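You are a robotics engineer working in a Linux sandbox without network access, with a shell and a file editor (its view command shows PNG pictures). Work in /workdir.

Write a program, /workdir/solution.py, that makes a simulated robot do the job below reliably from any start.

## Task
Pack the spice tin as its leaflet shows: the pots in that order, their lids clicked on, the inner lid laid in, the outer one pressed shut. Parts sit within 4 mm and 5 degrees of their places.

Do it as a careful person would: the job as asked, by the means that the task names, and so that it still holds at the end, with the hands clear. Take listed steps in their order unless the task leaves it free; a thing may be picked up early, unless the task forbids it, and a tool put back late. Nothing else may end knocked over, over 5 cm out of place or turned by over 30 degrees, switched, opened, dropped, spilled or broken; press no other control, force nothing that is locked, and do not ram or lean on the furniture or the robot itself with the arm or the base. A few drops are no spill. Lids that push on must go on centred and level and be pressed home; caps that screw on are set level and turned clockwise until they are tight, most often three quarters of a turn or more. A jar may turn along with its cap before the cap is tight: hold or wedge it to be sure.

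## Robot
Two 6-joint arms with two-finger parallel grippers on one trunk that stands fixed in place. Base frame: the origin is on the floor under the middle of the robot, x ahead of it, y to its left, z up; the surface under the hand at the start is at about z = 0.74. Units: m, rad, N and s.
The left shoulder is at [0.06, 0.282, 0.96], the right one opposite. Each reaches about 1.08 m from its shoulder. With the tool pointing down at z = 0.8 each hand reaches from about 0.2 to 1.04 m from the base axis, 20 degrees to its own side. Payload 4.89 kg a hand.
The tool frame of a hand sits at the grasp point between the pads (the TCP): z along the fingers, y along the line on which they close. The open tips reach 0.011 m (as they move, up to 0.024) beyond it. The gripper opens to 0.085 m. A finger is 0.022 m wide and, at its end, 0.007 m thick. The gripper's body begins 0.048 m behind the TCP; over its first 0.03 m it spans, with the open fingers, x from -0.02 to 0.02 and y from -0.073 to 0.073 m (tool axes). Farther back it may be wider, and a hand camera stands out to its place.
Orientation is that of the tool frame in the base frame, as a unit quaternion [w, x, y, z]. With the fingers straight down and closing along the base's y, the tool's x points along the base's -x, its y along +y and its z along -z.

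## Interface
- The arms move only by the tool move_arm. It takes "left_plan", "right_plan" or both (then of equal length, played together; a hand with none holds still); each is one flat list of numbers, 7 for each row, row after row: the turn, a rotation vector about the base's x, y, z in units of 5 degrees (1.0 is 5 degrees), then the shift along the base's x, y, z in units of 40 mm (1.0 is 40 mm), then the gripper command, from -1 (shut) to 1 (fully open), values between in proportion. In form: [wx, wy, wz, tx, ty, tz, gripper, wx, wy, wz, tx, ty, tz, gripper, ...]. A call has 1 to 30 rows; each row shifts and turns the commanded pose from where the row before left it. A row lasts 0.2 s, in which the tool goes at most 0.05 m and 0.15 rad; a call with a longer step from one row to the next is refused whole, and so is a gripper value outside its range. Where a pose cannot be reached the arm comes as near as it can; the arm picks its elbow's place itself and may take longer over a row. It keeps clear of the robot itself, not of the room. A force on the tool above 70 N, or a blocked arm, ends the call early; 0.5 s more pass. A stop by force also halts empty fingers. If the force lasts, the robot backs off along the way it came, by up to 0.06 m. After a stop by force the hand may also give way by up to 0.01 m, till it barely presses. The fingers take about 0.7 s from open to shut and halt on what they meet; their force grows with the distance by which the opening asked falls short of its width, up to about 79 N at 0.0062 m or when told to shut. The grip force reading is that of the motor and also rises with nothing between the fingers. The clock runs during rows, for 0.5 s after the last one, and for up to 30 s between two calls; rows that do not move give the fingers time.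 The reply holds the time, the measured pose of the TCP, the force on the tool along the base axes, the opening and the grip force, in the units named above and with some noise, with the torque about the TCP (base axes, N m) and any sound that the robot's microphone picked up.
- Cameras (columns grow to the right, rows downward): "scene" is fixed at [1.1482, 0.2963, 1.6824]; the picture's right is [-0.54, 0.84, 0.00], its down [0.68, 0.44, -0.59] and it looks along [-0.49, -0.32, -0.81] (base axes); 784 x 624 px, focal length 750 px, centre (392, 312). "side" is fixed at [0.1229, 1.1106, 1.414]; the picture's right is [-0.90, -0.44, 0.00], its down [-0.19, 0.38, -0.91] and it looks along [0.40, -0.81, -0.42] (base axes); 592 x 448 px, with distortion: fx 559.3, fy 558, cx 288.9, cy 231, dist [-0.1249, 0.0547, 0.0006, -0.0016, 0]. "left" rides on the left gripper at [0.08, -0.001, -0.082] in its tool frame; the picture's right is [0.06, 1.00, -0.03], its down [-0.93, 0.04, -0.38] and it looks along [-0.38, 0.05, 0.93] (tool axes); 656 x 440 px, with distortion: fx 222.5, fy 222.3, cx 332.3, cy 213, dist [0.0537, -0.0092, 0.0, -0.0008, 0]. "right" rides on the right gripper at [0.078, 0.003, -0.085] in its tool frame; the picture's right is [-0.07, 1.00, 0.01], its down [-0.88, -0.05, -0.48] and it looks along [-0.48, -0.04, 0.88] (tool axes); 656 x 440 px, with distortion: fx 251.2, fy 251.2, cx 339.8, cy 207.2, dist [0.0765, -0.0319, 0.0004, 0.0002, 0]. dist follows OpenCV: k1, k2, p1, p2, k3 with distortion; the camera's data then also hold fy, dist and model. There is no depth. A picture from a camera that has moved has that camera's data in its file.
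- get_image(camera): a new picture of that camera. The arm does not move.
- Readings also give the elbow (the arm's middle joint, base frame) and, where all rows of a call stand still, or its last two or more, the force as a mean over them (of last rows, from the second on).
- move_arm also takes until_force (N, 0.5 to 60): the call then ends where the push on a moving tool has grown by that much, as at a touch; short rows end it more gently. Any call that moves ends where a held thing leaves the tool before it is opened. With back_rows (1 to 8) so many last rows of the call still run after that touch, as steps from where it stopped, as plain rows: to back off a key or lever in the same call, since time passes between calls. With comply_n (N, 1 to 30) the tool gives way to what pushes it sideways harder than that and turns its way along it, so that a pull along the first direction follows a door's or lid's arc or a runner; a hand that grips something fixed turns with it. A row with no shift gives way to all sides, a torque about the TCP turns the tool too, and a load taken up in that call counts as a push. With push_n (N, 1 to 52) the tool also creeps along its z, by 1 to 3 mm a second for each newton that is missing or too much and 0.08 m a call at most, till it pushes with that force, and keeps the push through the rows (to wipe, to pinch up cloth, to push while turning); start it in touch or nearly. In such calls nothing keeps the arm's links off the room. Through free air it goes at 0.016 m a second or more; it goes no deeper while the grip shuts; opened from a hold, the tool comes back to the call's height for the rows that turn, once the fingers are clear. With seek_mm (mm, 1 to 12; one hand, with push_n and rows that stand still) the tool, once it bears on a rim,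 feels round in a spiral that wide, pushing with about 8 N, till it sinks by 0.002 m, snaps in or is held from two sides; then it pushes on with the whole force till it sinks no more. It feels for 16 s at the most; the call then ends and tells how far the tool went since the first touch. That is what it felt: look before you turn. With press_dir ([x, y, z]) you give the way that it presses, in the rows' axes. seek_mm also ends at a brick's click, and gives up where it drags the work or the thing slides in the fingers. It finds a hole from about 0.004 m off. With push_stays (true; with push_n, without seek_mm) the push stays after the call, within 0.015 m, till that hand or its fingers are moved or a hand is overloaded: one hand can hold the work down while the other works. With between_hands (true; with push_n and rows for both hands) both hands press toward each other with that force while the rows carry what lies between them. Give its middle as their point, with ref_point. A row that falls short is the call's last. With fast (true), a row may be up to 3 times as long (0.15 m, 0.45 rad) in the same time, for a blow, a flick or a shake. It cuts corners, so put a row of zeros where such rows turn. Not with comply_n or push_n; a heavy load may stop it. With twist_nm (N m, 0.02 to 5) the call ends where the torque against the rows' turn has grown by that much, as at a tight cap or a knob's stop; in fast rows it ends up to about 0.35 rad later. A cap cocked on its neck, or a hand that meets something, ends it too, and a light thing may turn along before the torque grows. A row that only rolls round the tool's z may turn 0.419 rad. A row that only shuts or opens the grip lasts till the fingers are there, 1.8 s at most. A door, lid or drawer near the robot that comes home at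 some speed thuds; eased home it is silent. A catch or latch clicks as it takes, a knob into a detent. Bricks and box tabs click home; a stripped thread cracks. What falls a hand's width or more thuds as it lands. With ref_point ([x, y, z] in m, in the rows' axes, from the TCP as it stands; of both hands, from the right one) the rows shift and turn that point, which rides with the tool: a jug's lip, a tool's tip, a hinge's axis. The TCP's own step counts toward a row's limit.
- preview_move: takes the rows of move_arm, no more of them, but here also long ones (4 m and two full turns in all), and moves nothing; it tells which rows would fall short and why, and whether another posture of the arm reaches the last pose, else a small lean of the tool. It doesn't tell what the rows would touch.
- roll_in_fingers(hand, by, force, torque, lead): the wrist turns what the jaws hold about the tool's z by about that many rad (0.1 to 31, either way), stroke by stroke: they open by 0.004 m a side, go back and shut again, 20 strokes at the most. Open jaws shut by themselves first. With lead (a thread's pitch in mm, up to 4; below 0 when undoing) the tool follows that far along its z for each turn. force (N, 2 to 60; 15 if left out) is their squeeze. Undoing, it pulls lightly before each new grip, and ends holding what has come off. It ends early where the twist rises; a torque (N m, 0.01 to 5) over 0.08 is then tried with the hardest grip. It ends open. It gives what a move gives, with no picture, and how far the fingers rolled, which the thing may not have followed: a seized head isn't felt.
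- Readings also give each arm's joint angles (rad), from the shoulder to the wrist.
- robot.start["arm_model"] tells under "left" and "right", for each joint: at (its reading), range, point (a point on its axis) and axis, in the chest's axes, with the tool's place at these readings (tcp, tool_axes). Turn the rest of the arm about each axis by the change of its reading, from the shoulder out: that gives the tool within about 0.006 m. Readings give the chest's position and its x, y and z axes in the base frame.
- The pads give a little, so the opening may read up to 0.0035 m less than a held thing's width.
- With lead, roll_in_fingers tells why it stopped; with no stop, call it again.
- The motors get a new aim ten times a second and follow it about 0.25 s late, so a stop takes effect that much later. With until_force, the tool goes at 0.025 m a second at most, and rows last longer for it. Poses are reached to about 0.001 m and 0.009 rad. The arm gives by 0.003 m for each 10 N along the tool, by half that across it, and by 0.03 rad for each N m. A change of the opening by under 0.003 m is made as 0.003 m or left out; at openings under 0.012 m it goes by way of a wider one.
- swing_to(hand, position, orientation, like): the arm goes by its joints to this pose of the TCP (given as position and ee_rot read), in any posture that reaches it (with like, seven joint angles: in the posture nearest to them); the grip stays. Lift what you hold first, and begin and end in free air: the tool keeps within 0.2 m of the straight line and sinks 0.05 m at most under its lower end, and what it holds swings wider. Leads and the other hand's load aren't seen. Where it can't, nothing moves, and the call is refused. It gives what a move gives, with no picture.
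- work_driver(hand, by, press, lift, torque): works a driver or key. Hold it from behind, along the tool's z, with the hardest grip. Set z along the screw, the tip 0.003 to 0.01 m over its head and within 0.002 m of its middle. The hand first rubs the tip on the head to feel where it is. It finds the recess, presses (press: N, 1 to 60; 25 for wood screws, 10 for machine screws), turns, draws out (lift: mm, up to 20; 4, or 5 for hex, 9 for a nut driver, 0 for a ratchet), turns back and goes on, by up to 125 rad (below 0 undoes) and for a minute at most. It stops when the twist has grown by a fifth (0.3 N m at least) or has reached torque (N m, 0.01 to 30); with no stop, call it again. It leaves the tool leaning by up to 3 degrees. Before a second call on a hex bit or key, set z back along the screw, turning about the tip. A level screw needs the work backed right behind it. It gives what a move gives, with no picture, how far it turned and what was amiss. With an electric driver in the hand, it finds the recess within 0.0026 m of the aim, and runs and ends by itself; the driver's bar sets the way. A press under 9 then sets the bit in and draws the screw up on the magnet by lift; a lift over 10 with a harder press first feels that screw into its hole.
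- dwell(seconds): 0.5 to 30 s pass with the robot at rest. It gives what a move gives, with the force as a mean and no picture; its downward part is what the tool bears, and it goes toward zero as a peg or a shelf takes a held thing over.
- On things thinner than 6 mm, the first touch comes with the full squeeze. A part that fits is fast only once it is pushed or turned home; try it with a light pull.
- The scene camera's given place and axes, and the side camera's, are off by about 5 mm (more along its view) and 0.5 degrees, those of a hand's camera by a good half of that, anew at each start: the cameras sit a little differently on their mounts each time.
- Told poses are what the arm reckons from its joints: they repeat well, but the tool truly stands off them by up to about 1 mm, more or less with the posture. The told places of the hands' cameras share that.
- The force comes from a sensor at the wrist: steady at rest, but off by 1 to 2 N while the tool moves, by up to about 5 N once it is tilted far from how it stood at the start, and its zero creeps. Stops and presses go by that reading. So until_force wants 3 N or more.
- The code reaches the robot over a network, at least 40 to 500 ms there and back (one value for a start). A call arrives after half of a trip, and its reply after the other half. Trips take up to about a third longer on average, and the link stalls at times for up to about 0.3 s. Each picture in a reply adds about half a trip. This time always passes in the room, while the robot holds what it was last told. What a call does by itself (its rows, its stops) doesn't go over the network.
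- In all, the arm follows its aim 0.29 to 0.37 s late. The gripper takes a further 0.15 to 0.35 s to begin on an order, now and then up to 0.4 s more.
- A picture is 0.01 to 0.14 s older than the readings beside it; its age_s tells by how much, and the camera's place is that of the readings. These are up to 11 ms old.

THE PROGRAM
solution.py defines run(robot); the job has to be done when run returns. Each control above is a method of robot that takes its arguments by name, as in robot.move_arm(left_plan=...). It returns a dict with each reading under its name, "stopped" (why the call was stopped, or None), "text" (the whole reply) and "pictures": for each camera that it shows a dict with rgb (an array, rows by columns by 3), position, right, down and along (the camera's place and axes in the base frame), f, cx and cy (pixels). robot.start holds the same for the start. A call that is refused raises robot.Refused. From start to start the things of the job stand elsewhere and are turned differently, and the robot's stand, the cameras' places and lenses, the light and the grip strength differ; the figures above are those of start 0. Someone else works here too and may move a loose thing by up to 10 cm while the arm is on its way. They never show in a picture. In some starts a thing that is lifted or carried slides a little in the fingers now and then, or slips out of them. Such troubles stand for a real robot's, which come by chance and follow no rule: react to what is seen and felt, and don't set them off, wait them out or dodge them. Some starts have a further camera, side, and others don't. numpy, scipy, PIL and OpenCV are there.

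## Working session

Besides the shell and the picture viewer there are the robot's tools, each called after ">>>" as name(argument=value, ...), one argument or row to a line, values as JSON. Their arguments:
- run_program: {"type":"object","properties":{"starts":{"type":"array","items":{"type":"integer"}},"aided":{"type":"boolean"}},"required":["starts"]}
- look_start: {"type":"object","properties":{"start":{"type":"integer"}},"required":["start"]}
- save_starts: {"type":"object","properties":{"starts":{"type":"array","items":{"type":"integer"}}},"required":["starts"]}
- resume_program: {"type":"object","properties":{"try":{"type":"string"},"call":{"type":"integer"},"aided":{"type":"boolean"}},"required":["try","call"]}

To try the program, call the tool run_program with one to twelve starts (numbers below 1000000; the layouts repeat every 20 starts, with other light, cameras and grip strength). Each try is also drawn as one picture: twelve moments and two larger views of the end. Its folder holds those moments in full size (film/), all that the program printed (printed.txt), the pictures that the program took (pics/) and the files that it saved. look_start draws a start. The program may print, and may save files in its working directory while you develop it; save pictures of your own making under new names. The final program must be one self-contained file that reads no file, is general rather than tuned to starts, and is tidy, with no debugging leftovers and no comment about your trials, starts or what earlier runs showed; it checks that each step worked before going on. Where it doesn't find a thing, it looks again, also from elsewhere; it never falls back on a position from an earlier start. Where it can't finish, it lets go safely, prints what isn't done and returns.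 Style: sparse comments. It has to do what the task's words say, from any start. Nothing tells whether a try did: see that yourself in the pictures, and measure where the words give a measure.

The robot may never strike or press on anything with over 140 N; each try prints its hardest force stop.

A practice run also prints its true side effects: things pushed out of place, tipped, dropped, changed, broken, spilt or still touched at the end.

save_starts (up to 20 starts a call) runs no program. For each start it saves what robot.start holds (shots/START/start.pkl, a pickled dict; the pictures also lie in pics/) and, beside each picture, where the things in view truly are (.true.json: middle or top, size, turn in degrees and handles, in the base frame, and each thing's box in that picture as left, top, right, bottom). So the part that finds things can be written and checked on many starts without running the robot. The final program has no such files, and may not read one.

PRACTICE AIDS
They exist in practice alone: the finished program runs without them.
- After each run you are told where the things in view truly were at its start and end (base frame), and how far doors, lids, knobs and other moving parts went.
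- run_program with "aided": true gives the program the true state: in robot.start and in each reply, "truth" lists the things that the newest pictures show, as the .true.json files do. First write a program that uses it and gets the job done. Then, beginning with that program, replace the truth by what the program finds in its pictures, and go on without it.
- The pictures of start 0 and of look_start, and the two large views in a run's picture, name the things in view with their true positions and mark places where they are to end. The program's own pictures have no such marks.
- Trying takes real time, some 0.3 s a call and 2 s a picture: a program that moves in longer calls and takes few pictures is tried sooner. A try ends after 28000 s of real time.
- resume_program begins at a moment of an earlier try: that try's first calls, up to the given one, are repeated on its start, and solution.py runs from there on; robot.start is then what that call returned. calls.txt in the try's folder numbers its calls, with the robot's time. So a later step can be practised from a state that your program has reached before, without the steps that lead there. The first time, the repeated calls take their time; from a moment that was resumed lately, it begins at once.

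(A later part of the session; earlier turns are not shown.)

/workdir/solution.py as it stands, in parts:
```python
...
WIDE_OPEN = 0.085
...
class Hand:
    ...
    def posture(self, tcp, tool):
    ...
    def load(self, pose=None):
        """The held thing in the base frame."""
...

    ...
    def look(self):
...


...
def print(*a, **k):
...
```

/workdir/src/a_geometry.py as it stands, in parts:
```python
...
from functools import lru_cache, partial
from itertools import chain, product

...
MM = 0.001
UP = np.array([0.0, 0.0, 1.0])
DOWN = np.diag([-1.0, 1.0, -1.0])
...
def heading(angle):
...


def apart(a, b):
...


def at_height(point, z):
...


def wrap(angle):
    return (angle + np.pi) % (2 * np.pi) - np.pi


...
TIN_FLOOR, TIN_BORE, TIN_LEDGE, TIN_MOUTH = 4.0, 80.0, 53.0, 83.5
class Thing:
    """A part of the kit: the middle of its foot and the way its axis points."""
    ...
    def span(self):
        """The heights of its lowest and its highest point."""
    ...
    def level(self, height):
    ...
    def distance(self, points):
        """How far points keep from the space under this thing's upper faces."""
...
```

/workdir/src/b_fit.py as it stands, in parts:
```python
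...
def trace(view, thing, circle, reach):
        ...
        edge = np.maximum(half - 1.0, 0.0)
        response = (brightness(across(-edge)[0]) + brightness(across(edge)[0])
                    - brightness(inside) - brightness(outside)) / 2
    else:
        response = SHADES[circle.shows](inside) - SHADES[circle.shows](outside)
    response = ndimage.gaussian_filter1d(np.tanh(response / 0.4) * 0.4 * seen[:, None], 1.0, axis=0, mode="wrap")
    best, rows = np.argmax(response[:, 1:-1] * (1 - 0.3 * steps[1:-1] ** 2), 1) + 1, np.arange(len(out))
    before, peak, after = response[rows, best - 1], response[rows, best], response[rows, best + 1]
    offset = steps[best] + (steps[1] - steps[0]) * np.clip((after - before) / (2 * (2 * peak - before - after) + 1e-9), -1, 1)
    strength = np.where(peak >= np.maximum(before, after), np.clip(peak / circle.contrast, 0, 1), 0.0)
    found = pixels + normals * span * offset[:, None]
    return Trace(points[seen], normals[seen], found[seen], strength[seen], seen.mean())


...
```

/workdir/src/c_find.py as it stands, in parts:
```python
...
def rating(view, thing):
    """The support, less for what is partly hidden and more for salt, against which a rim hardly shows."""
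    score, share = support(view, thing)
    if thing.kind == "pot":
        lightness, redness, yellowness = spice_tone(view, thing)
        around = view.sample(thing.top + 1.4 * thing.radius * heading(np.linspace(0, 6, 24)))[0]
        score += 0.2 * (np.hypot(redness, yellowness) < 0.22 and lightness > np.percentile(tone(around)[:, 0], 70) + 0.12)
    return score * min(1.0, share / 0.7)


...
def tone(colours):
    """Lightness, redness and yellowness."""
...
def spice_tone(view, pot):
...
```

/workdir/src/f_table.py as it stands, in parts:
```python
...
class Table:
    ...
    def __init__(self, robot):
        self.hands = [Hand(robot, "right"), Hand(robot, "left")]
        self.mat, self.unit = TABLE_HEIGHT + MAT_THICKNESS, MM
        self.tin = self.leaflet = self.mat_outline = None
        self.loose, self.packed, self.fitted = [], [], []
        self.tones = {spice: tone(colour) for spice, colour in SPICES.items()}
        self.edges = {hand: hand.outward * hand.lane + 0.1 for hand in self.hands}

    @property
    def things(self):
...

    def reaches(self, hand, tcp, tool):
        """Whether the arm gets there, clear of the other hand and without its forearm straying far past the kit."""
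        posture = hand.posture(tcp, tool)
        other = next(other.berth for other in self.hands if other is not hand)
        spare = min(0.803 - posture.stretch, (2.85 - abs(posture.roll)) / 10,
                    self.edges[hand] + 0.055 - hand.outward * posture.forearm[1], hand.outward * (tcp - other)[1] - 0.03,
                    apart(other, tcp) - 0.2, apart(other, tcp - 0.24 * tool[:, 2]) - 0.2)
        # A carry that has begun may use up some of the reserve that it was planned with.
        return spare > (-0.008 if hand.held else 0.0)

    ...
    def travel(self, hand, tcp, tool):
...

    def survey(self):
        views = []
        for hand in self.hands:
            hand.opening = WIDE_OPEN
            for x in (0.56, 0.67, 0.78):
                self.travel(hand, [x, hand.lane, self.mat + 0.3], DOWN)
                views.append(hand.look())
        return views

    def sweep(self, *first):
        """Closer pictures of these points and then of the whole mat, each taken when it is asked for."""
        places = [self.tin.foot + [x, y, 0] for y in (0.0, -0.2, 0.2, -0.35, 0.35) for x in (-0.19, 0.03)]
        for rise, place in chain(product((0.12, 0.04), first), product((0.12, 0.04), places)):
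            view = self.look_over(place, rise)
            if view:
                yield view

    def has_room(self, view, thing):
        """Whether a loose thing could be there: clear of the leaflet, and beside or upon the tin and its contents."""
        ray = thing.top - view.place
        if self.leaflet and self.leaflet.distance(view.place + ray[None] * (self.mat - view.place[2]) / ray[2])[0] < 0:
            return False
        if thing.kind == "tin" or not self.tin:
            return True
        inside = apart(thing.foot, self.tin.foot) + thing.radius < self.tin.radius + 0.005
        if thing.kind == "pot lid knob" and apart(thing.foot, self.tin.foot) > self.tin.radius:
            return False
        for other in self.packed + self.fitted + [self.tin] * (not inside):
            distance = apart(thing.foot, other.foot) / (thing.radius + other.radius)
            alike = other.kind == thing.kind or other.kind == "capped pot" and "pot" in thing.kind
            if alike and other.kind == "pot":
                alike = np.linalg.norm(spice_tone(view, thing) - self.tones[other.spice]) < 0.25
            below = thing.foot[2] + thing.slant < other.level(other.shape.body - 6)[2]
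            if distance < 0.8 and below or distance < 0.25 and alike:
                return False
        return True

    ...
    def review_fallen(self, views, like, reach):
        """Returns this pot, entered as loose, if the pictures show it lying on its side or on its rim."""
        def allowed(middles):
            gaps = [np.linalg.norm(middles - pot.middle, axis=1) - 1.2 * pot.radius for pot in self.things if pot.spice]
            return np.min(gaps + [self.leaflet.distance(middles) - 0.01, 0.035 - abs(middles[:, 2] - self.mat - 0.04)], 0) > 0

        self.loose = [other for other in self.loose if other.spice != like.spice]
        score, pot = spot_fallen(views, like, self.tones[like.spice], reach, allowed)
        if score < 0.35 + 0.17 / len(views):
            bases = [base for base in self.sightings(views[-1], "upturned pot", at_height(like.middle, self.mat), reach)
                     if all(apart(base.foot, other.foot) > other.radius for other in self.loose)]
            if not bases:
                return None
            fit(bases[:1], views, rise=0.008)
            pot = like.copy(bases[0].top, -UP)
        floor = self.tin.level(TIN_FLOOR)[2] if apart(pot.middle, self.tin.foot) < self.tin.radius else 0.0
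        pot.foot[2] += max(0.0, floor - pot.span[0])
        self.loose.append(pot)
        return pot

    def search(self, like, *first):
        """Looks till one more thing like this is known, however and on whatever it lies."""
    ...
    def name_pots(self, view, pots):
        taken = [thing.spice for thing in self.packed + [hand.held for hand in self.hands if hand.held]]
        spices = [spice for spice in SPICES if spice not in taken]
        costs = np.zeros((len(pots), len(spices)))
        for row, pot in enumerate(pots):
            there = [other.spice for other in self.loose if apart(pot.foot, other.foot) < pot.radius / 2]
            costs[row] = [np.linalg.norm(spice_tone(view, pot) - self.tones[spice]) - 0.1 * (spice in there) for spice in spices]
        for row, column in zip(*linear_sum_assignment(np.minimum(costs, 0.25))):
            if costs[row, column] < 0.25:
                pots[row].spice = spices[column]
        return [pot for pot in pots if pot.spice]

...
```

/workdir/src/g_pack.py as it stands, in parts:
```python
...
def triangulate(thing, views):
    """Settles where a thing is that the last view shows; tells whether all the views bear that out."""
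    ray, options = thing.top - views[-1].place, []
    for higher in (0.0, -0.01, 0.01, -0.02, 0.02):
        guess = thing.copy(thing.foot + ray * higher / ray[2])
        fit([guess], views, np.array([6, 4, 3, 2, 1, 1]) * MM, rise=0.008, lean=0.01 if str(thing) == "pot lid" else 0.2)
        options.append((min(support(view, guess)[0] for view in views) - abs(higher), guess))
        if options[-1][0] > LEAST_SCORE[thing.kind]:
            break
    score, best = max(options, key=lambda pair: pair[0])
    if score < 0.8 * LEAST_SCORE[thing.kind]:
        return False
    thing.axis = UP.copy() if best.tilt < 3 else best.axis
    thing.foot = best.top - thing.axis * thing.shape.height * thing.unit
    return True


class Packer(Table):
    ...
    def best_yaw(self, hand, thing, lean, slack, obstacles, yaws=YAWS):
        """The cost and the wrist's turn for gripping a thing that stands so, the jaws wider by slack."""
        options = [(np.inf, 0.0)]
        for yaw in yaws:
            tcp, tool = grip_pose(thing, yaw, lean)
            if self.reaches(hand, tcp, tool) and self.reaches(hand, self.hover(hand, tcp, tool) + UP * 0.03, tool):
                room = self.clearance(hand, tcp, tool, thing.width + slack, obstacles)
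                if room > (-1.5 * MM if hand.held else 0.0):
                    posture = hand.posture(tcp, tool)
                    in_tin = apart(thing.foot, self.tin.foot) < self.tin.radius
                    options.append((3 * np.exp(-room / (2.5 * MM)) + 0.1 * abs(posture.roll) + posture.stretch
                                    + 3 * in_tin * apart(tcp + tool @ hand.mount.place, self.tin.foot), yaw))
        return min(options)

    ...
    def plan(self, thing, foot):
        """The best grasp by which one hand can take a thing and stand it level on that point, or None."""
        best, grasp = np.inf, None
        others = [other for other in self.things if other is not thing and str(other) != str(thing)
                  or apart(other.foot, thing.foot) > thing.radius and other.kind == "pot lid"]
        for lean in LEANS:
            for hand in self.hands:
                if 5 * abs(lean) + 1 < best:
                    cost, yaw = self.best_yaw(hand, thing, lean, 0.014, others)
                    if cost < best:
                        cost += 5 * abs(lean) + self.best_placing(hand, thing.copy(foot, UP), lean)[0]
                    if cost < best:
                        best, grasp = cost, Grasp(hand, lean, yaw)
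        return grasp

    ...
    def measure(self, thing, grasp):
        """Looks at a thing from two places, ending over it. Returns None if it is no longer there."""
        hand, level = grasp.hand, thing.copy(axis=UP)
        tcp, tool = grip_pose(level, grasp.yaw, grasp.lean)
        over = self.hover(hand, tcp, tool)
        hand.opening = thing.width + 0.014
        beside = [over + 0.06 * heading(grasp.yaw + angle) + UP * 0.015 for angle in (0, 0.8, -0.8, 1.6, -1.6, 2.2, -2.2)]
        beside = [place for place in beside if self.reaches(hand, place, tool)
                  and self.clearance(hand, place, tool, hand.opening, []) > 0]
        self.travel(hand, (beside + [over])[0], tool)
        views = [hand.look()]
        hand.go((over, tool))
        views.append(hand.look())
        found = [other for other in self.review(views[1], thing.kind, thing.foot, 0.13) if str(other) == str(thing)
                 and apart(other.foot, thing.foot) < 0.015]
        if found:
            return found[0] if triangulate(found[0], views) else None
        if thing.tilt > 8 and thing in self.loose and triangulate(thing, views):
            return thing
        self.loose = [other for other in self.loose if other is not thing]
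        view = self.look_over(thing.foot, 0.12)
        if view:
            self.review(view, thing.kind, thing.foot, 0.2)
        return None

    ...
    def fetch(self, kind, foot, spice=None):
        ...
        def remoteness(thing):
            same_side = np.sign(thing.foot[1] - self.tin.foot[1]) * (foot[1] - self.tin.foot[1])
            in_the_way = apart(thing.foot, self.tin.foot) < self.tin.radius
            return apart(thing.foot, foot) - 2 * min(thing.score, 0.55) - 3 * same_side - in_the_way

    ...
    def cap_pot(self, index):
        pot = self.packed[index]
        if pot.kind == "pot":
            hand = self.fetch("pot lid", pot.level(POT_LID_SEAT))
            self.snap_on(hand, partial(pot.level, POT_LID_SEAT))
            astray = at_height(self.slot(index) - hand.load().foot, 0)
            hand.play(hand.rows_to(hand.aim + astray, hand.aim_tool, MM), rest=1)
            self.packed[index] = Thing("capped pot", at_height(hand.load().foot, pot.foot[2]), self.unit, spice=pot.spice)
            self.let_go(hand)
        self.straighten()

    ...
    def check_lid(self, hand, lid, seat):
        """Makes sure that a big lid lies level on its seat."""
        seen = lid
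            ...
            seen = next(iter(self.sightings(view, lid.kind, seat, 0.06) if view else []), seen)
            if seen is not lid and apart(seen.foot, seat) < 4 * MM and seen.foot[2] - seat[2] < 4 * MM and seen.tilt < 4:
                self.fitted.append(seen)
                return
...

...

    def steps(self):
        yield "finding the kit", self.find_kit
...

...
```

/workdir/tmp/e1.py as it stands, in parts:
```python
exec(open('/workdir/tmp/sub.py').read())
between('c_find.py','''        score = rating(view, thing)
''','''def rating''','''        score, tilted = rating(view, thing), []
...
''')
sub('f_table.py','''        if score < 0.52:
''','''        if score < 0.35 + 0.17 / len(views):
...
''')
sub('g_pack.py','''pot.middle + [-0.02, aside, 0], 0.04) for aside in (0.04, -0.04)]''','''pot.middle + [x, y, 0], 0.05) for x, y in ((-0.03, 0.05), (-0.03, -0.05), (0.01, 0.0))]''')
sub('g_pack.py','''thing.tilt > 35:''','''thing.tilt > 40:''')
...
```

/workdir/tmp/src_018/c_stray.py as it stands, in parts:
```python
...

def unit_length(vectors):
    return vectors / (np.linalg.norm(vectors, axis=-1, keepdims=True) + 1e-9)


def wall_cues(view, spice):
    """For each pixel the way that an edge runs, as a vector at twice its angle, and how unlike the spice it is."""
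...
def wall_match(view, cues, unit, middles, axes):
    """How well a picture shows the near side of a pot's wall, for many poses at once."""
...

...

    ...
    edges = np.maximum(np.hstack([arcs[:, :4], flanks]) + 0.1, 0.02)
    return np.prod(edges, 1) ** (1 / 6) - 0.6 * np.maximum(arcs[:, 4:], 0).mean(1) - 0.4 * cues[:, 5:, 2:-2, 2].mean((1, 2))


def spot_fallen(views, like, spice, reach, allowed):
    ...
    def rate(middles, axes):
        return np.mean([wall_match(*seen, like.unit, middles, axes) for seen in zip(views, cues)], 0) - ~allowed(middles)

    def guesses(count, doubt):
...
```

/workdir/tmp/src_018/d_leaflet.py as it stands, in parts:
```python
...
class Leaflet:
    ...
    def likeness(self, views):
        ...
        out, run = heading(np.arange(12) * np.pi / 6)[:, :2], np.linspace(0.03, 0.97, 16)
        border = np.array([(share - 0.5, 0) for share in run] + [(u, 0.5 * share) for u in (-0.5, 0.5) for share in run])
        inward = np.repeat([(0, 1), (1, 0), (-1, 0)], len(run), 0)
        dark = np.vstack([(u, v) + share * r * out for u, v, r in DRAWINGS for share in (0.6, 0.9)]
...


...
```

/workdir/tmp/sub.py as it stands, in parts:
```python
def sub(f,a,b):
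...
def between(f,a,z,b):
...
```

```bash
cd /workdir && cat > tmp/e.py <<'E'
exec(open('/workdir/tmp/sub.py').read())
sub('b_fit.py','''    offset = steps[best] + (steps[1] - steps[0]) * np.clip((after - before) / (2 * (2 * peak - before - after) + 1e-9), -1, 1)
''','''    between = np.clip((after - before) / (2 * (2 * peak - before - after) + 1e-9), -1, 1)
    offset = steps[best] + (steps[1] - steps[0]) * between
''')
sub('c_find.py','''        score += 0.2 * (np.hypot(redness, yellowness) < 0.22 and lightness > np.percentile(tone(around)[:, 0], 70) + 0.12)
''','''        if np.hypot(redness, yellowness) < 0.22 and lightness > np.percentile(tone(around)[:, 0], 70) + 0.12:
            score += 0.2
''')
sub('c_stray.py','''    return np.prod(edges, 1) ** (1 / 6) - 0.6 * np.maximum(arcs[:, 4:], 0).mean(1) - 0.4 * cues[:, 5:, 2:-2, 2].mean((1, 2))
''','''    clutter, unlike = np.maximum(arcs[:, 4:], 0).mean(1), cues[:, 5:, 2:-2, 2].mean((1, 2))
    return np.prod(edges, 1) ** (1 / 6) - 0.6 * clutter - 0.4 * unlike
''')
sub('c_stray.py','''        return np.mean([wall_match(*seen, like.unit, middles, axes) for seen in zip(views, cues)], 0) - ~allowed(middles)
''','''        matches = [wall_match(*seen, like.unit, middles, axes) for seen in zip(views, cues)]
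        return np.mean(matches, 0) - ~allowed(middles)
''')
sub('c_stray.py','''def unit_length(vectors):
    return vectors / (np.linalg.norm(vectors, axis=-1, keepdims=True) + 1e-9)


''','')
sub('a_geometry.py','''def wrap(angle):
    return (angle + np.pi) % (2 * np.pi) - np.pi
''','''def unit_length(vectors):
    return vectors / (np.linalg.norm(vectors, axis=-1, keepdims=True) + 1e-9)
''')
sub('d_leaflet.py','''        border = np.array([(share - 0.5, 0) for share in run] + [(u, 0.5 * share) for u in (-0.5, 0.5) for share in run])
''','''        border = np.array([(u - 0.5, 0) for u in run] + [(u, v / 2) for u in (-0.5, 0.5) for v in run])
''')
sub('f_table.py','''hand.outward * posture.forearm[1], hand.outward * (tcp - other)[1] - 0.03,
''','''hand.outward * posture.forearm[1],
                    hand.outward * (tcp - other)[1] - 0.03,
''')
sub('f_table.py','''            return np.min(gaps + [self.leaflet.distance(middles) - 0.01, 0.035 - abs(middles[:, 2] - self.mat - 0.04)], 0) > 0
''','''            gaps += [self.leaflet.distance(middles) - 0.01, 0.035 - abs(middles[:, 2] - self.mat - 0.04)]
            return np.min(gaps, 0) > 0
''')
sub('f_table.py','''            costs[row] = [np.linalg.norm(spice_tone(view, pot) - self.tones[spice]) - 0.1 * (spice in there) for spice in spices]
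''','''            seen = spice_tone(view, pot)
            costs[row] = [np.linalg.norm(seen - self.tones[spice]) - 0.1 * (spice in there) for spice in spices]
''')
sub('g_pack.py','''    ray, options = thing.top - views[-1].place, []
''','''    ray, lean, options = thing.top - views[-1].place, 0.01 if str(thing) == "pot lid" else 0.2, []
''')
sub('g_pack.py','''rise=0.008, lean=0.01 if str(thing) == "pot lid" else 0.2)''','''rise=0.008, lean=lean)''')
sub('g_pack.py','''        beside = [over + 0.06 * heading(grasp.yaw + angle) + UP * 0.015 for angle in (0, 0.8, -0.8, 1.6, -1.6, 2.2, -2.2)]
''','''        beside = over + 0.06 * heading(grasp.yaw + np.array([0, 0.8, -0.8, 1.6, -1.6, 2.2, -2.2])) + UP * 0.015
''')
sub('g_pack.py','''            self.packed[index] = Thing("capped pot", at_height(hand.load().foot, pot.foot[2]), self.unit, spice=pot.spice)
''','''            foot = at_height(hand.load().foot, pot.foot[2])
            self.packed[index] = Thing("capped pot", foot, self.unit, spice=pot.spice)
''')
sub('g_pack.py','''            if seen is not lid and apart(seen.foot, seat) < 4 * MM and seen.foot[2] - seat[2] < 4 * MM and seen.tilt < 4:
''','''            if seen is not lid and max(apart(seen.foot, seat), seen.foot[2] - seat[2]) < 4 * MM and seen.tilt < 4:
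''')
between('g_pack.py','''        for hand in self.hands:
            if hand.lost:''','    def steps','''        in_tin = [str(thing) for thing in self.loose if self.in_tin(thing)]
        for hand in self.hands:
            lost, hand.lost = hand.lost, None
            if lost and str(lost) not in in_tin:
                self.search(lost, at_height(lost.foot, self.mat), self.tin.foot)

''')
sub('f_table.py','''    def reaches(self''','''    def in_tin(self, thing):
        return apart(thing.middle, self.tin.foot) < self.tin.radius

    def reaches(self''')
sub('f_table.py','''and apart(thing.foot, self.tin.foot) > self.tin.radius:''','''and not self.in_tin(thing):''')
sub('f_table.py','''        floor = self.tin.level(TIN_FLOOR)[2] if apart(pot.middle, self.tin.foot) < self.tin.radius else 0.0
        pot.foot[2] += max(0.0, floor - pot.span[0])
''','''        if self.in_tin(pot):
            pot.foot[2] += max(0.0, self.tin.level(TIN_FLOOR)[2] - pot.span[0])
''')
sub('g_pack.py','''                    in_tin = apart(thing.foot, self.tin.foot) < self.tin.radius
''','''                    camera_off = apart(tcp + tool @ hand.mount.place, self.tin.foot) * self.in_tin(thing)
''')
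sub('g_pack.py','''+ 3 * in_tin * apart(tcp + tool @ hand.mount.place, self.tin.foot), yaw))''','''+ 3 * camera_off, yaw))''')
sub('g_pack.py','''            in_the_way = apart(thing.foot, self.tin.foot) < self.tin.radius
''','')
sub('g_pack.py','''- in_the_way''','''- self.in_tin(thing)''')
between('f_table.py','    def survey(self):','    def sweep','''    def survey(self):
        """Pictures of the whole table, taken from other places each time."""
        views, shift = [], next(self.survey_shifts)
        for hand in self.hands:
            hand.opening = WIDE_OPEN
            for x in (0.56, 0.67, 0.78):
                self.travel(hand, [x + shift, hand.lane - hand.outward * abs(shift), self.mat + 0.3], DOWN)
                views.append(hand.look())
        return views

''')
sub('f_table.py','''+ 0.1 for hand in self.hands}
''','''+ 0.1 for hand in self.hands}
        self.survey_shifts = cycle((0.0, -0.02, 0.03, -0.06))
''')
sub('a_geometry.py','import chain, product','import chain, cycle, product')
E
python tmp/e.py; ./build.sh; awk 'length>120' solution.py; python - <<'E'
import ast,re,collections
s=open('/workdir/solution.py').read(); t=ast.parse(s)
names=set()
for n in ast.walk(t):
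    if isinstance(n,(ast.FunctionDef,ast.ClassDef)): names.add(n.name)
    elif isinstance(n,ast.Name) and isinstance(n.ctx,ast.Store): names.add(n.id)
    elif isinstance(n,ast.Attribute) and isinstance(n.ctx,ast.Store): names.add(n.attr)
    elif isinstance(n,ast.alias): names.add(n.asname or n.name)
    elif isinstance(n,ast.arg): names.add(n.arg)
c=collections.Counter(re.findall(r'\w+',s)); print([n for n in names if c[n]<2]); print('wrap(' in s)
import builtins
print({n.id for n in ast.walk(t) if isinstance(n,ast.Name) and n.id not in names and not hasattr(builtins,n.id)})
for f in ast.walk(t):
    if isinstance(f,ast.FunctionDef):
        loads={n.id for n in ast.walk(f) if isinstance(n,ast.Name) and isinstance(n.ctx,ast.Load)}
        st={n.id for n in ast.walk(f) if isinstance(n,ast.Name) and isinstance(n.ctx,ast.Store)}|{a.arg for a in f.args.args}
        if st-loads-{'_','self'}: print(f.name,st-loads-{'_'})
E
./build.sh dev
```

```text
1630 solution.py
['__str__']
False
{'trouble', 'refusal'}
1719 solution.py
```

>>> run_program(
  starts=[100,101,102,103,104,105,106,107,108,109],
)

```text
start 100: the program ran to its end; ended at 817 s after 428 calls; force stops 0; side effects: none; picture: runs/020_start100/film.png
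truly, at the start (base frame, m): round steel spice tin middle [0.737, 0.034, 0.783], turned 80.0 degrees; orange lentil pot middle [0.58, 0.061, 0.766], turned 93.0 degrees; red chilli pot middle [0.589, -0.101, 0.766], turned 93.0 degrees; brown cumin pot middle [0.729, -0.122, 0.766], turned 93.0 degrees; green cardamom pot middle [0.546, -0.046, 0.766], turned -140.0 degrees; black mustard pot middle [0.562, 0.144, 0.766], turned 76.0 degrees; yellow turmeric pot middle [0.809, 0.166, 0.766], turned -51.0 degrees; white salt pot middle [0.723, 0.195, 0.766], turned 137.0 degrees; clear inner lid middle [0.725, 0.325, 0.757], turned -1.0 degrees; clear pot lid middle [0.806, -0.118, 0.759], turned 1.0 degrees; clear pot lid middle [0.555, 0.238, 0.759], turned 150.0 degrees; clear pot lid middle [0.607, -0.187, 0.759], turned 18.0 degrees; clear pot lid middle [0.553, 0.301, 0.759], turned -48.0 degrees; clear pot lid middle [0.578, -0.273, 0.759], turned 1.0 degrees; clear pot lid middle [0.544, 0.363, 0.759], turned -101.0 degrees; clear pot lid middle [0.611, -0.355, 0.759], turned -169.0 degrees
truly, at the end (base frame, m): round steel spice tin middle [0.738, 0.034, 0.783], turned 80.0 degrees; orange lentil pot middle [0.764, 0.08, 0.77], turned -175.0 degrees; red chilli pot middle [0.791, 0.033, 0.77], turned 108.0 degrees; brown cumin pot middle [0.766, -0.012, 0.77], turned 3.0 degrees; green cardamom pot middle [0.711, -0.013, 0.77], turned 130.0 degrees; black mustard pot middle [0.686, 0.034, 0.77], turned -90.0 degrees; yellow turmeric pot middle [0.712, 0.081, 0.77], turned 54.0 degrees; white salt pot middle [0.739, 0.035, 0.77], turned 139.0 degrees; clear inner lid middle [0.738, 0.034, 0.81], turned -16.0 degrees; clear pot lid middle [0.766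, -0.012, 0.791], turned -74.0 degrees; clear pot lid middle [0.764, 0.08, 0.791], turned -164.0 degrees; clear pot lid middle [0.791, 0.033, 0.791], turned 20.0 degrees; clear pot lid middle [0.712, 0.081, 0.791], turned 42.0 degrees; clear pot lid middle [0.686, 0.034, 0.791], turned 150.0 degrees; clear pot lid middle [0.739, 0.035, 0.791], turned 154.0 degrees; clear pot lid middle [0.711, -0.013, 0.791], turned 26.0 degrees
The tin is packed and shut.
cpu 29 calls 428 time 816.5

start 101: the program ran to its end; ended at 901 s after 479 calls; force stops 0; side effects: none; picture: runs/020_start101/film.png
truly, at the start (base frame, m): round steel spice tin middle [0.753, -0.005, 0.791], turned 92.0 degrees; red chilli pot middle [0.734, -0.16, 0.772], turned -177.0 degrees; yellow turmeric pot middle [0.579, 0.013, 0.772], turned -123.0 degrees; black mustard pot middle [0.591, 0.102, 0.772], turned -89.0 degrees; orange lentil pot middle [0.841, 0.153, 0.772], turned 153.0 degrees; brown cumin pot middle [0.713, 0.143, 0.772], turned 132.0 degrees; green cardamom pot middle [0.592, -0.166, 0.772], turned 155.0 degrees; white salt pot middle [0.576, -0.075, 0.772], turned -117.0 degrees; clear inner lid middle [0.734, 0.29, 0.762], turned -142.0 degrees; clear pot lid middle [0.844, -0.165, 0.764], turned -41.0 degrees; clear pot lid middle [0.601, 0.171, 0.764], turned 119.0 degrees; clear pot lid middle [0.592, -0.235, 0.764], turned -93.0 degrees; clear pot lid middle [0.579, 0.236, 0.764], turned 39.0 degrees; clear pot lid middle [0.615, -0.304, 0.764], turned 2.0 degrees; clear pot lid middle [0.561, 0.319, 0.764], turned -81.0 degrees; clear pot lid middle [0.621, -0.376, 0.764], turned 129.0 degrees
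truly, at the end (base frame, m): round steel spice tin middle [0.754, -0.005, 0.791], turned 92.0 degrees; red chilli pot middle [0.782, 0.045, 0.776], turned -165.0 degrees; yellow turmeric pot middle [0.812, -0.006, 0.776], turned -154.0 degrees; black mustard pot middle [0.783, -0.055, 0.776], turned -135.0 degrees; orange lentil pot middle [0.725, -0.055, 0.776], turned 45.0 degrees; brown cumin pot middle [0.696, -0.006, 0.776], turned -15.0 degrees; green cardamom pot middle [0.725, 0.045, 0.776], turned -102.0 degrees; white salt pot middle [0.755, -0.005, 0.776], turned -119.0 degrees; clear inner lid middle [0.754, -0.005, 0.819], turned -157.0 degrees; clear pot lid middle [0.783, -0.055, 0.799], turned -99.0 degrees; clear pot lid middle [0.812, -0.006, 0.799], turned 119.0 degrees; clear pot lid middle [0.696, -0.006, 0.799], turned 67.0 degrees; clear pot lid middle [0.782, 0.045, 0.799], turned 85.0 degrees; clear pot lid middle [0.725, -0.055, 0.799], turned -103.0 degrees; clear pot lid middle [0.725, 0.045, 0.799], turned 84.0 degrees; clear pot lid middle [0.755, -0.005, 0.799], turned 174.0 degrees
packing pot 6: the fingers missed the orange pot
The inner lid was felt to go home, but could not be made out afterwards.
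The tin is packed and shut.
cpu 33 calls 479 time 901.0

start 102: the program ran to its end; ended at 898 s after 441 calls; force stops 0; side effects: none; picture: runs/020_start102/film.png
truly, at the start (base frame, m): round steel spice tin middle [0.697, -0.14, 0.791], turned 89.0 degrees; yellow turmeric pot middle [0.524, -0.07, 0.773], turned 133.0 degrees; green cardamom pot middle [0.466, 0.026, 0.769], turned -102.0 degrees; black mustard pot middle [0.501, -0.239, 0.773], turned 86.0 degrees; red chilli pot middle [0.652, 0.024, 0.773], turned -142.0 degrees; brown cumin pot middle [0.741, 0.03, 0.773], turned 51.0 degrees; orange lentil pot middle [0.629, -0.281, 0.773], turned 9.0 degrees; white salt pot middle [0.447, -0.147, 0.763], turned 177.0 degrees; clear inner lid middle [0.695, 0.18, 0.764], turned 1.0 degrees; clear pot lid middle [0.737, -0.272, 0.766], turned 98.0 degrees; clear pot lid middle [0.542, 0.123, 0.766], turned -147.0 degrees; clear pot lid middle [0.523, -0.304, 0.766], turned 102.0 degrees; clear pot lid middle [0.547, 0.189, 0.766], turned -59.0 degrees; clear pot lid middle [0.506, -0.387, 0.766], turned -144.0 degrees; clear pot lid middle [0.525, 0.29, 0.766], turned 53.0 degrees; clear pot lid middle [0.49, -0.462, 0.766], turned 115.0 degrees
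truly, at the end (base frame, m): round steel spice tin middle [0.697, -0.14, 0.791], turned 89.0 degrees; yellow turmeric pot middle [0.723, -0.092, 0.777], turned 165.0 degrees; green cardamom pot middle [0.752, -0.14, 0.777], turned -74.0 degrees; black mustard pot middle [0.724, -0.187, 0.777], turned 26.0 degrees; red chilli pot middle [0.67, -0.187, 0.777], turned 69.0 degrees; brown cumin pot middle [0.643, -0.14, 0.777], turned -159.0 degrees; orange lentil pot middle [0.67, -0.092, 0.777], turned 115.0 degrees; white salt pot middle [0.697, -0.141, 0.777], turned 178.0 degrees; clear inner lid middle [0.698, -0.139, 0.817], turned -13.0 degrees; clear pot lid middle [0.724, -0.187, 0.798], turned 83.0 degrees; clear pot lid middle [0.723, -0.092, 0.798], turned -86.0 degrees; clear pot lid middle [0.752, -0.14, 0.798], turned 118.0 degrees; clear pot lid middle [0.67, -0.092, 0.798], turned 91.0 degrees; clear pot lid middle [0.643, -0.14, 0.798], turned 37.0 degrees; clear pot lid middle [0.697, -0.141, 0.798], turned -127.0 degrees; clear pot lid middle [0.67, -0.187, 0.798], turned 41.0 degrees
The tin is packed and shut.
cpu 32 calls 441 time 897.8

start 103: the program ran to its end; ended at 975 s after 470 calls; force stops 0; side effects: none; picture: runs/020_start103/film.png
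truly, at the start (base frame, m): round steel spice tin middle [0.724, -0.083, 0.785], turned 86.0 degrees; green cardamom pot middle [0.667, 0.043, 0.767], turned 46.0 degrees; brown cumin pot middle [0.591, -0.196, 0.767], turned -161.0 degrees; black mustard pot middle [0.693, -0.232, 0.767], turned 72.0 degrees; yellow turmeric pot middle [0.542, 0.025, 0.767], turned 151.0 degrees; red chilli pot middle [0.756, 0.073, 0.767], turned -14.0 degrees; orange lentil pot middle [0.532, -0.042, 0.767], turned -12.0 degrees; white salt pot middle [0.487, -0.155, 0.763], turned 96.0 degrees; clear inner lid middle [0.727, 0.197, 0.758], turned 147.0 degrees; clear pot lid middle [0.783, -0.241, 0.76], turned 166.0 degrees; clear pot lid middle [0.555, 0.12, 0.76], turned -68.0 degrees; clear pot lid middle [0.564, -0.286, 0.76], turned 122.0 degrees; clear pot lid middle [0.535, 0.201, 0.76], turned 106.0 degrees; clear pot lid middle [0.535, -0.37, 0.76], turned -114.0 degrees; clear pot lid middle [0.532, 0.273, 0.76], turned 104.0 degrees; clear pot lid middle [0.519, -0.466, 0.76], turned -10.0 degrees
truly, at the end (base frame, m): round steel spice tin middle [0.725, -0.083, 0.785], turned 86.0 degrees; green cardamom pot middle [0.753, -0.034, 0.771], turned 152.0 degrees; brown cumin pot middle [0.78, -0.083, 0.771], turned -174.0 degrees; black mustard pot middle [0.753, -0.131, 0.771], turned -45.0 degrees; yellow turmeric pot middle [0.696, -0.132, 0.771], turned 2.0 degrees; red chilli pot middle [0.668, -0.084, 0.771], turned 136.0 degrees; orange lentil pot middle [0.696, -0.035, 0.771], turned 65.0 degrees; white salt pot middle [0.724, -0.083, 0.771], turned 92.0 degrees; clear inner lid middle [0.725, -0.083, 0.813], turned 117.0 degrees; clear pot lid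 middle [0.753, -0.131, 0.793], turned 106.0 degrees; clear pot lid middle [0.753, -0.034, 0.793], turned -6.0 degrees; clear pot lid middle [0.78, -0.083, 0.793], turned 137.0 degrees; clear pot lid middle [0.696, -0.035, 0.793], turned -133.0 degrees; clear pot lid middle [0.668, -0.084, 0.793], turned 52.0 degrees; clear pot lid middle [0.724, -0.083, 0.793], turned 13.0 degrees; clear pot lid middle [0.696, -0.132, 0.793], turned -101.0 degrees
The tin is packed and shut.
cpu 32 calls 470 time 974.5

start 104: the program ran to its end; ended at 791 s after 445 calls; force stops 0; side effects: none; picture: runs/020_start104/film.png
truly, at the start (base frame, m): round steel spice tin middle [0.735, 0.07, 0.785], turned 91.0 degrees; green cardamom pot middle [0.565, 0.11, 0.767], turned 91.0 degrees; brown cumin pot middle [0.688, 0.258, 0.767], turned 4.0 degrees; black mustard pot middle [0.796, 0.25, 0.767], turned -137.0 degrees; yellow turmeric pot middle [0.54, 0.029, 0.767], turned -52.0 degrees; red chilli pot middle [0.559, -0.05, 0.767], turned 131.0 degrees; orange lentil pot middle [0.543, 0.196, 0.767], turned -41.0 degrees; white salt pot middle [0.705, -0.057, 0.767], turned 133.0 degrees; clear inner lid middle [0.75, 0.374, 0.757], turned -113.0 degrees; clear pot lid middle [0.804, -0.049, 0.76], turned -179.0 degrees; clear pot lid middle [0.548, 0.289, 0.76], turned 49.0 degrees; clear pot lid middle [0.571, -0.119, 0.76], turned 128.0 degrees; clear pot lid middle [0.555, 0.371, 0.76], turned -77.0 degrees; clear pot lid middle [0.583, -0.186, 0.76], turned -28.0 degrees; clear pot lid middle [0.54, 0.475, 0.76], turned -20.0 degrees; clear pot lid middle [0.54, -0.285, 0.76], turned 100.0 degrees
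truly, at the end (base frame, m): round steel spice tin middle [0.736, 0.07, 0.785], turned 91.0 degrees; green cardamom pot middle [0.763, 0.118, 0.771], turned 165.0 degrees; brown cumin pot middle [0.791, 0.07, 0.771], turned 5.0 degrees; black mustard pot middle [0.764, 0.022, 0.771], turned -122.0 degrees; yellow turmeric pot middle [0.708, 0.022, 0.771], turned -140.0 degrees; red chilli pot middle [0.679, 0.07, 0.771], turned -16.0 degrees; orange lentil pot middle [0.707, 0.119, 0.771], turned 94.0 degrees; white salt pot middle [0.736, 0.07, 0.771], turned 105.0 degrees; clear inner lid middle [0.736, 0.07, 0.812], turned -127.0 degrees; clear pot lid middle [0.764, 0.022, 0.793], turned 151.0 degrees; clear pot lid middle [0.763, 0.118, 0.793], turned 95.0 degrees; clear pot lid middle [0.791, 0.07, 0.793], turned 127.0 degrees; clear pot lid middle [0.707, 0.119, 0.793], turned 13.0 degrees; clear pot lid middle [0.679, 0.07, 0.793], turned 122.0 degrees; clear pot lid middle [0.736, 0.07, 0.793], turned -110.0 degrees; clear pot lid middle [0.708, 0.022, 0.793], turned -110.0 degrees
packing pot 1: the fingers missed the black pot
The tin is packed and shut.
cpu 32 calls 445 time 790.6

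start 105: the program ran to its end; ended at 799 s after 442 calls; force stops 0; side effects: none; picture: runs/020_start105/film.png
truly, at the start (base frame, m): round steel spice tin middle [0.681, -0.03, 0.779], turned 102.0 degrees; brown cumin pot middle [0.649, 0.116, 0.759], turned 59.0 degrees; yellow turmeric pot middle [0.517, -0.071, 0.759], turned -122.0 degrees; orange lentil pot middle [0.653, -0.188, 0.759], turned 41.0 degrees; red chilli pot middle [0.732, 0.107, 0.759], turned -28.0 degrees; black mustard pot middle [0.5, -0.143, 0.759], turned 148.0 degrees; green cardamom pot middle [0.544, 0.094, 0.759], turned 70.0 degrees; white salt pot middle [0.54, 0.014, 0.759], turned -168.0 degrees; clear inner lid middle [0.702, 0.252, 0.748], turned 100.0 degrees; clear pot lid middle [0.728, -0.178, 0.751], turned -172.0 degrees; clear pot lid middle [0.525, 0.172, 0.751], turned -2.0 degrees; clear pot lid middle [0.517, -0.212, 0.751], turned 67.0 degrees; clear pot lid middle [0.531, 0.255, 0.751], turned -93.0 degrees; clear pot lid middle [0.489, -0.322, 0.751], turned -177.0 degrees; clear pot lid middle [0.553, 0.324, 0.751], turned 87.0 degrees; clear pot lid middle [0.488, -0.396, 0.751], turned -72.0 degrees
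truly, at the end (base frame, m): round steel spice tin middle [0.681, -0.03, 0.779], turned 101.0 degrees; brown cumin pot middle [0.713, 0.023, 0.763], turned 166.0 degrees; yellow turmeric pot middle [0.742, -0.03, 0.763], turned -164.0 degrees; orange lentil pot middle [0.711, -0.084, 0.763], turned -65.0 degrees; red chilli pot middle [0.649, -0.084, 0.763], turned 163.0 degrees; black mustard pot middle [0.619, -0.03, 0.763], turned -44.0 degrees; green cardamom pot middle [0.651, 0.024, 0.763], turned 143.0 degrees; white salt pot middle [0.681, -0.031, 0.763], turned -165.0 degrees; clear inner lid middle [0.681, -0.03, 0.809], turned 69.0 degrees; clear pot lid middle [0.711, -0.084, 0.787], turned 172.0 degrees; clear pot lid middle [0.713, 0.023, 0.787], turned 73.0 degrees; clear pot lid middle [0.742, -0.03, 0.787], turned 51.0 degrees; clear pot lid middle [0.651, 0.024, 0.787], turned 27.0 degrees; clear pot lid middle [0.619, -0.03, 0.787], turned 2.0 degrees; clear pot lid middle [0.681, -0.031, 0.787], turned -18.0 degrees; clear pot lid middle [0.649, -0.084, 0.787], turned -117.0 degrees
The tin is packed and shut.
cpu 29 calls 442 time 799.3

start 106: the program ran to its end; ended at 926 s after 460 calls; force stops 0; side effects: none; picture: runs/020_start106/film.png
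truly, at the start (base frame, m): round steel spice tin middle [0.771, -0.034, 0.776], turned 91.0 degrees; yellow turmeric pot middle [0.935, 0.158, 0.749], turned 95.0 degrees; red chilli pot middle [0.626, 0.084, 0.759], turned 58.0 degrees; brown cumin pot middle [0.599, -0.065, 0.759], turned -60.0 degrees; black mustard pot middle [0.602, 0.008, 0.759], turned -169.0 degrees; orange lentil pot middle [0.759, 0.113, 0.759], turned -83.0 degrees; green cardamom pot middle [0.747, -0.183, 0.759], turned -175.0 degrees; white salt pot middle [0.615, -0.128, 0.759], turned 44.0 degrees; clear inner lid middle [0.775, 0.275, 0.749], turned 18.0 degrees; clear pot lid middle [0.829, -0.192, 0.752], turned -86.0 degrees; clear pot lid middle [0.637, 0.165, 0.752], turned -115.0 degrees; clear pot lid middle [0.589, -0.215, 0.752], turned -119.0 degrees; clear pot lid middle [0.62, 0.273, 0.752], turned -62.0 degrees; clear pot lid middle [0.615, -0.286, 0.752], turned 12.0 degrees; clear pot lid middle [0.626, 0.351, 0.752], turned 57.0 degrees; clear pot lid middle [0.578, -0.385, 0.752], turned -132.0 degrees
truly, at the end (base frame, m): round steel spice tin middle [0.773, -0.035, 0.776], turned 91.0 degrees; yellow turmeric pot middle [0.799, 0.013, 0.762], turned 168.0 degrees; red chilli pot middle [0.826, -0.035, 0.762], turned 28.0 degrees; brown cumin pot middle [0.799, -0.081, 0.762], turned 165.0 degrees; black mustard pot middle [0.745, -0.082, 0.762], turned 43.0 degrees; orange lentil pot middle [0.719, -0.035, 0.762], turned 140.0 degrees; green cardamom pot middle [0.746, 0.012, 0.762], turned -85.0 degrees; white salt pot middle [0.773, -0.034, 0.762], turned 44.0 degrees; clear inner lid middle [0.773, -0.035, 0.803], turned -12.0 degrees; clear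 pot lid middle [0.799, -0.081, 0.783], turned -146.0 degrees; clear pot lid middle [0.826, -0.035, 0.783], turned -116.0 degrees; clear pot lid middle [0.719, -0.035, 0.783], turned 32.0 degrees; clear pot lid middle [0.799, 0.013, 0.783], turned -17.0 degrees; clear pot lid middle [0.745, -0.082, 0.783], turned -78.0 degrees; clear pot lid middle [0.746, 0.012, 0.783], turned -108.0 degrees; clear pot lid middle [0.773, -0.034, 0.783], turned -54.0 degrees
The tin is packed and shut.
cpu 32 calls 460 time 926.1

start 107: the program ran to its end; ended at 833 s after 459 calls; force stops 0; side effects: none; picture: runs/020_start107/film.png
truly, at the start (base frame, m): round steel spice tin middle [0.696, -0.123, 0.791], turned 69.0 degrees; brown cumin pot middle [0.512, -0.043, 0.772], turned 135.0 degrees; yellow turmeric pot middle [0.772, 0.023, 0.772], turned 61.0 degrees; green cardamom pot middle [0.665, 0.064, 0.772], turned 142.0 degrees; red chilli pot middle [0.549, 0.032, 0.772], turned 25.0 degrees; orange lentil pot middle [0.507, -0.124, 0.772], turned -104.0 degrees; black mustard pot middle [0.52, -0.198, 0.772], turned 50.0 degrees; white salt pot middle [0.628, -0.251, 0.772], turned -153.0 degrees; clear inner lid middle [0.741, 0.195, 0.762], turned 115.0 degrees; clear pot lid middle [0.727, -0.291, 0.764], turned -52.0 degrees; clear pot lid middle [0.542, 0.116, 0.764], turned -49.0 degrees; clear pot lid middle [0.475, -0.286, 0.764], turned -159.0 degrees; clear pot lid middle [0.573, 0.212, 0.764], turned -141.0 degrees; clear pot lid middle [0.501, -0.373, 0.764], turned 164.0 degrees; clear pot lid middle [0.591, 0.289, 0.764], turned 0.0 degrees; clear pot lid middle [0.456, -0.473, 0.764], turned 90.0 degrees
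truly, at the end (base frame, m): round steel spice tin middle [0.698, -0.122, 0.791], turned 69.0 degrees; brown cumin pot middle [0.727, -0.071, 0.776], turned 165.0 degrees; yellow turmeric pot middle [0.757, -0.123, 0.776], turned 32.0 degrees; green cardamom pot middle [0.726, -0.173, 0.776], turned 51.0 degrees; red chilli pot middle [0.668, -0.174, 0.776], turned -127.0 degrees; orange lentil pot middle [0.638, -0.122, 0.776], turned -119.0 degrees; black mustard pot middle [0.668, -0.071, 0.776], turned 94.0 degrees; white salt pot middle [0.696, -0.122, 0.776], turned -168.0 degrees; clear inner lid middle [0.697, -0.123, 0.82], turned 100.0 degrees; clear pot lid middle [0.726, -0.173, 0.799], turned -112.0 degrees; clear pot lid middle [0.727, -0.071, 0.799], turned 12.0 degrees; clear pot lid middle [0.757, -0.123, 0.799], turned -145.0 degrees; clear pot lid middle [0.668, -0.071, 0.799], turned -21.0 degrees; clear pot lid middle [0.638, -0.122, 0.799], turned -22.0 degrees; clear pot lid middle [0.696, -0.122, 0.799], turned -105.0 degrees; clear pot lid middle [0.668, -0.174, 0.799], turned 15.0 degrees
The tin is packed and shut.
cpu 30 calls 459 time 833.2

start 108: the program ran to its end; ended at 952 s after 464 calls; force stops 0; side effects: none; picture: runs/020_start108/film.png
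truly, at the start (base frame, m): round steel spice tin middle [0.848, -0.082, 0.779], turned 102.0 degrees; orange lentil pot middle [0.804, 0.067, 0.761], turned -159.0 degrees; black mustard pot middle [0.641, -0.079, 0.761], turned 120.0 degrees; red chilli pot middle [0.675, 0.078, 0.761], turned 1.0 degrees; brown cumin pot middle [0.894, 0.086, 0.761], turned 13.0 degrees; yellow turmeric pot middle [0.66, 0.003, 0.761], turned -160.0 degrees; green cardamom pot middle [0.642, -0.152, 0.761], turned -18.0 degrees; white salt pot middle [0.76, -0.243, 0.761], turned 168.0 degrees; clear inner lid middle [0.881, 0.26, 0.752], turned 9.0 degrees; clear pot lid middle [0.859, -0.245, 0.754], turned 58.0 degrees; clear pot lid middle [0.69, 0.157, 0.754], turned -65.0 degrees; clear pot lid middle [0.622, -0.265, 0.754], turned 72.0 degrees; clear pot lid middle [0.702, 0.223, 0.754], turned -93.0 degrees; clear pot lid middle [0.608, -0.342, 0.754], turned -117.0 degrees; clear pot lid middle [0.693, 0.305, 0.754], turned 72.0 degrees; clear pot lid middle [0.601, -0.429, 0.754], turned -5.0 degrees
truly, at the end (base frame, m): round steel spice tin middle [0.848, -0.083, 0.779], turned 102.0 degrees; orange lentil pot middle [0.876, -0.034, 0.765], turned -173.0 degrees; black mustard pot middle [0.903, -0.083, 0.765], turned 75.0 degrees; red chilli pot middle [0.876, -0.132, 0.765], turned -83.0 degrees; brown cumin pot middle [0.821, -0.131, 0.765], turned -123.0 degrees; yellow turmeric pot middle [0.792, -0.083, 0.765], turned 49.0 degrees; green cardamom pot middle [0.821, -0.035, 0.765], turned 87.0 degrees; white salt pot middle [0.847, -0.083, 0.765], turned -178.0 degrees; clear inner lid middle [0.849, -0.082, 0.807], turned -21.0 degrees; clear pot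 lid middle [0.876, -0.132, 0.787], turned -2.0 degrees; clear pot lid middle [0.903, -0.083, 0.787], turned -95.0 degrees; clear pot lid middle [0.792, -0.083, 0.787], turned -123.0 degrees; clear pot lid middle [0.876, -0.034, 0.787], turned -77.0 degrees; clear pot lid middle [0.821, -0.131, 0.787], turned 138.0 degrees; clear pot lid middle [0.821, -0.035, 0.787], turned -94.0 degrees; clear pot lid middle [0.847, -0.083, 0.787], turned 40.0 degrees
The tin is packed and shut.
cpu 30 calls 464 time 951.6

start 109: the program ran to its end; ended at 953 s after 460 calls; force stops 0; side effects: none; picture: runs/020_start109/film.png
truly, at the start (base frame, m): round steel spice tin middle [0.677, 0.048, 0.79], turned 110.0 degrees; orange lentil pot middle [0.645, 0.207, 0.771], turned -105.0 degrees; yellow turmeric pot middle [0.527, -0.031, 0.771], turned -61.0 degrees; green cardamom pot middle [0.731, 0.191, 0.771], turned -45.0 degrees; black mustard pot middle [0.655, -0.103, 0.771], turned 176.0 degrees; red chilli pot middle [0.495, 0.05, 0.771], turned 74.0 degrees; brown cumin pot middle [0.519, -0.102, 0.771], turned -54.0 degrees; white salt pot middle [0.489, 0.138, 0.771], turned -27.0 degrees; clear inner lid middle [0.664, 0.338, 0.761], turned -54.0 degrees; clear pot lid middle [0.766, -0.093, 0.764], turned 18.0 degrees; clear pot lid middle [0.472, 0.222, 0.764], turned 156.0 degrees; clear pot lid middle [0.555, -0.168, 0.764], turned -150.0 degrees; clear pot lid middle [0.458, 0.309, 0.764], turned -155.0 degrees; clear pot lid middle [0.57, -0.269, 0.764], turned 27.0 degrees; clear pot lid middle [0.477, 0.402, 0.764], turned -43.0 degrees; clear pot lid middle [0.562, -0.342, 0.764], turned 174.0 degrees
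truly, at the end (base frame, m): round steel spice tin middle [0.678, 0.048, 0.79], turned 110.0 degrees; orange lentil pot middle [0.708, 0.099, 0.775], turned -17.0 degrees; yellow turmeric pot middle [0.738, 0.047, 0.775], turned -105.0 degrees; green cardamom pot middle [0.707, -0.004, 0.775], turned -154.0 degrees; black mustard pot middle [0.649, -0.004, 0.775], turned 11.0 degrees; red chilli pot middle [0.619, 0.048, 0.775], turned -76.0 degrees; brown cumin pot middle [0.648, 0.099, 0.775], turned 52.0 degrees; white salt pot middle [0.678, 0.049, 0.775], turned -28.0 degrees; clear inner lid middle [0.678, 0.047, 0.82], turned -65.0 degrees; clear pot lid middle [0.707, -0.004, 0.799], turned -57.0 degrees; clear pot lid middle [0.708, 0.099, 0.799], turned -144.0 degrees; clear pot lid middle [0.738, 0.047, 0.799], turned -164.0 degrees; clear pot lid middle [0.648, 0.099, 0.799], turned -50.0 degrees; clear pot lid middle [0.619, 0.048, 0.799], turned -169.0 degrees; clear pot lid middle [0.678, 0.049, 0.799], turned -104.0 degrees; clear pot lid middle [0.649, -0.004, 0.799], turned -6.0 degrees
The tin is packed and shut.
cpu 29 calls 460 time 952.6
```

```bash
cd /workdir && ls runs/020_start100/film; cat tmp/orders.py | head -30; grep -h "^  lid" runs/020_*/dev.txt | paste - - ; for d in runs/020_*; do grep "^  press" $d/dev.txt | tail -1; done
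```

```text
00_0s.png
01_47s.png
02_75s.png
03_114s.png
04_145s.png
05_206s.png
06_258s.png
07_360s.png
08_446s.png
09_614s.png
10_719s.png
11_817s.png
exec(open('/workdir/tmp/dev.py').read())
ims=[]
for d in sys.argv[1:]:
    L=logs(d); ks=list(L)
    i=next(i for i,k in enumerate(ks) if L[k]['state']['order'])
    P2=restore(d,ks[i])[0]; P,h,v,T=restore(d,ks[i-1])
    u,w=np.meshgrid(np.linspace(0.14,0.34,200),np.linspace(0.21,0.01,200))
    a=np.clip(v.sample(P2.leaflet.at(np.stack([u,w],-1).reshape(-1,2)).reshape(200,200,3))[0]*1.1,0,255).astype(np.uint8).copy()
    cv2.putText(a,d.split('start')[1],(2,16),0,0.6,(255,0,0),2)
    j=[k for k in ks if len(L[k]['state']['packed'])==7 and all(t[0]=='capped pot' for t in L[k]['state']['packed'])]
    if j:
        P,h,v,T=restore(d,j[0])
        y,x=np.meshgrid(np.linspace(0.1,-0.1,200),np.linspace(0.1,-0.1,200))
        b=np.clip(v.sample(P.tin.level(37)+np.stack([x,y,0*x],-1))[0]*1.3,0,255).astype(np.uint8)
    else: b=a*0
    ims.append(np.hstack([a,b,np.zeros((200,10,3),np.uint8)]))
sheet(ims,3)
  lid 393 [-0.   0.3 -0.5] tilt 0.0	  lid 426 [0.4 0.  0.5] tilt 0.0
  lid 449 [0.1 0.  0.5] tilt 0.1	  lid 477 [ 0.8 -0.   0.4] tilt 0.0
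  lid 412 [ 0.6  0.3 -1.5] tilt 0.0	  lid 439 [ 0.1 -0.1  0.5] tilt 0.0
  lid 441 [ 0.5 -0.1  0.5] tilt 0.0	  lid 468 [ 0.6  0.1 -0.1] tilt 0.0
  lid 415 [ 0.5  0.4 -1. ] tilt 0.0	  lid 443 [ 0.3 -0.   0.4] tilt 0.0
  lid 410 [ 0.3 -0.2  0.5] tilt 0.5	  lid 440 [ 0.1 -0.2  0.3] tilt 0.0
  lid 426 [-0.2 -0.  -1. ] tilt 0.0	  lid 458 [ 1.4 -0.8  0.5] tilt 0.0
  lid 427 [ 0.2 -0.5 -0.1] tilt 0.0	  lid 457 [0.9 0.5 0.4] tilt 0.0
  lid 427 [ 0.5  0.7 -1.3] tilt 0.0	  lid 462 [0.3 1.  0.6] tilt 0.0
  lid 426 [-0.5  0.1 -0.6] tilt 0.0	  lid 458 [0.3 0.5 0.5] tilt 0.0
  press True calls 10 moved [-0.2 -0.2 -1.5]
  press True calls 5 moved [-0.4  0.1 -1.8]
  press True calls 4 moved [-0.4  0.2 -1.2]
  press True calls 4 moved [ 0.1 -0.1 -1.2]
  press True calls 5 moved [ 0.   0.4 -1.4]
  press True calls 7 moved [-0.1  0.2 -1.2]
  press True calls 9 moved [ 0.1 -0.7 -1.1]
  press True calls 7 moved [-0.1 -0.2 -2.8]
  press True calls 5 moved [ 0.2 -0.1 -1.1]
  press True calls 9 moved [-0.2  0.1 -2.8]
```

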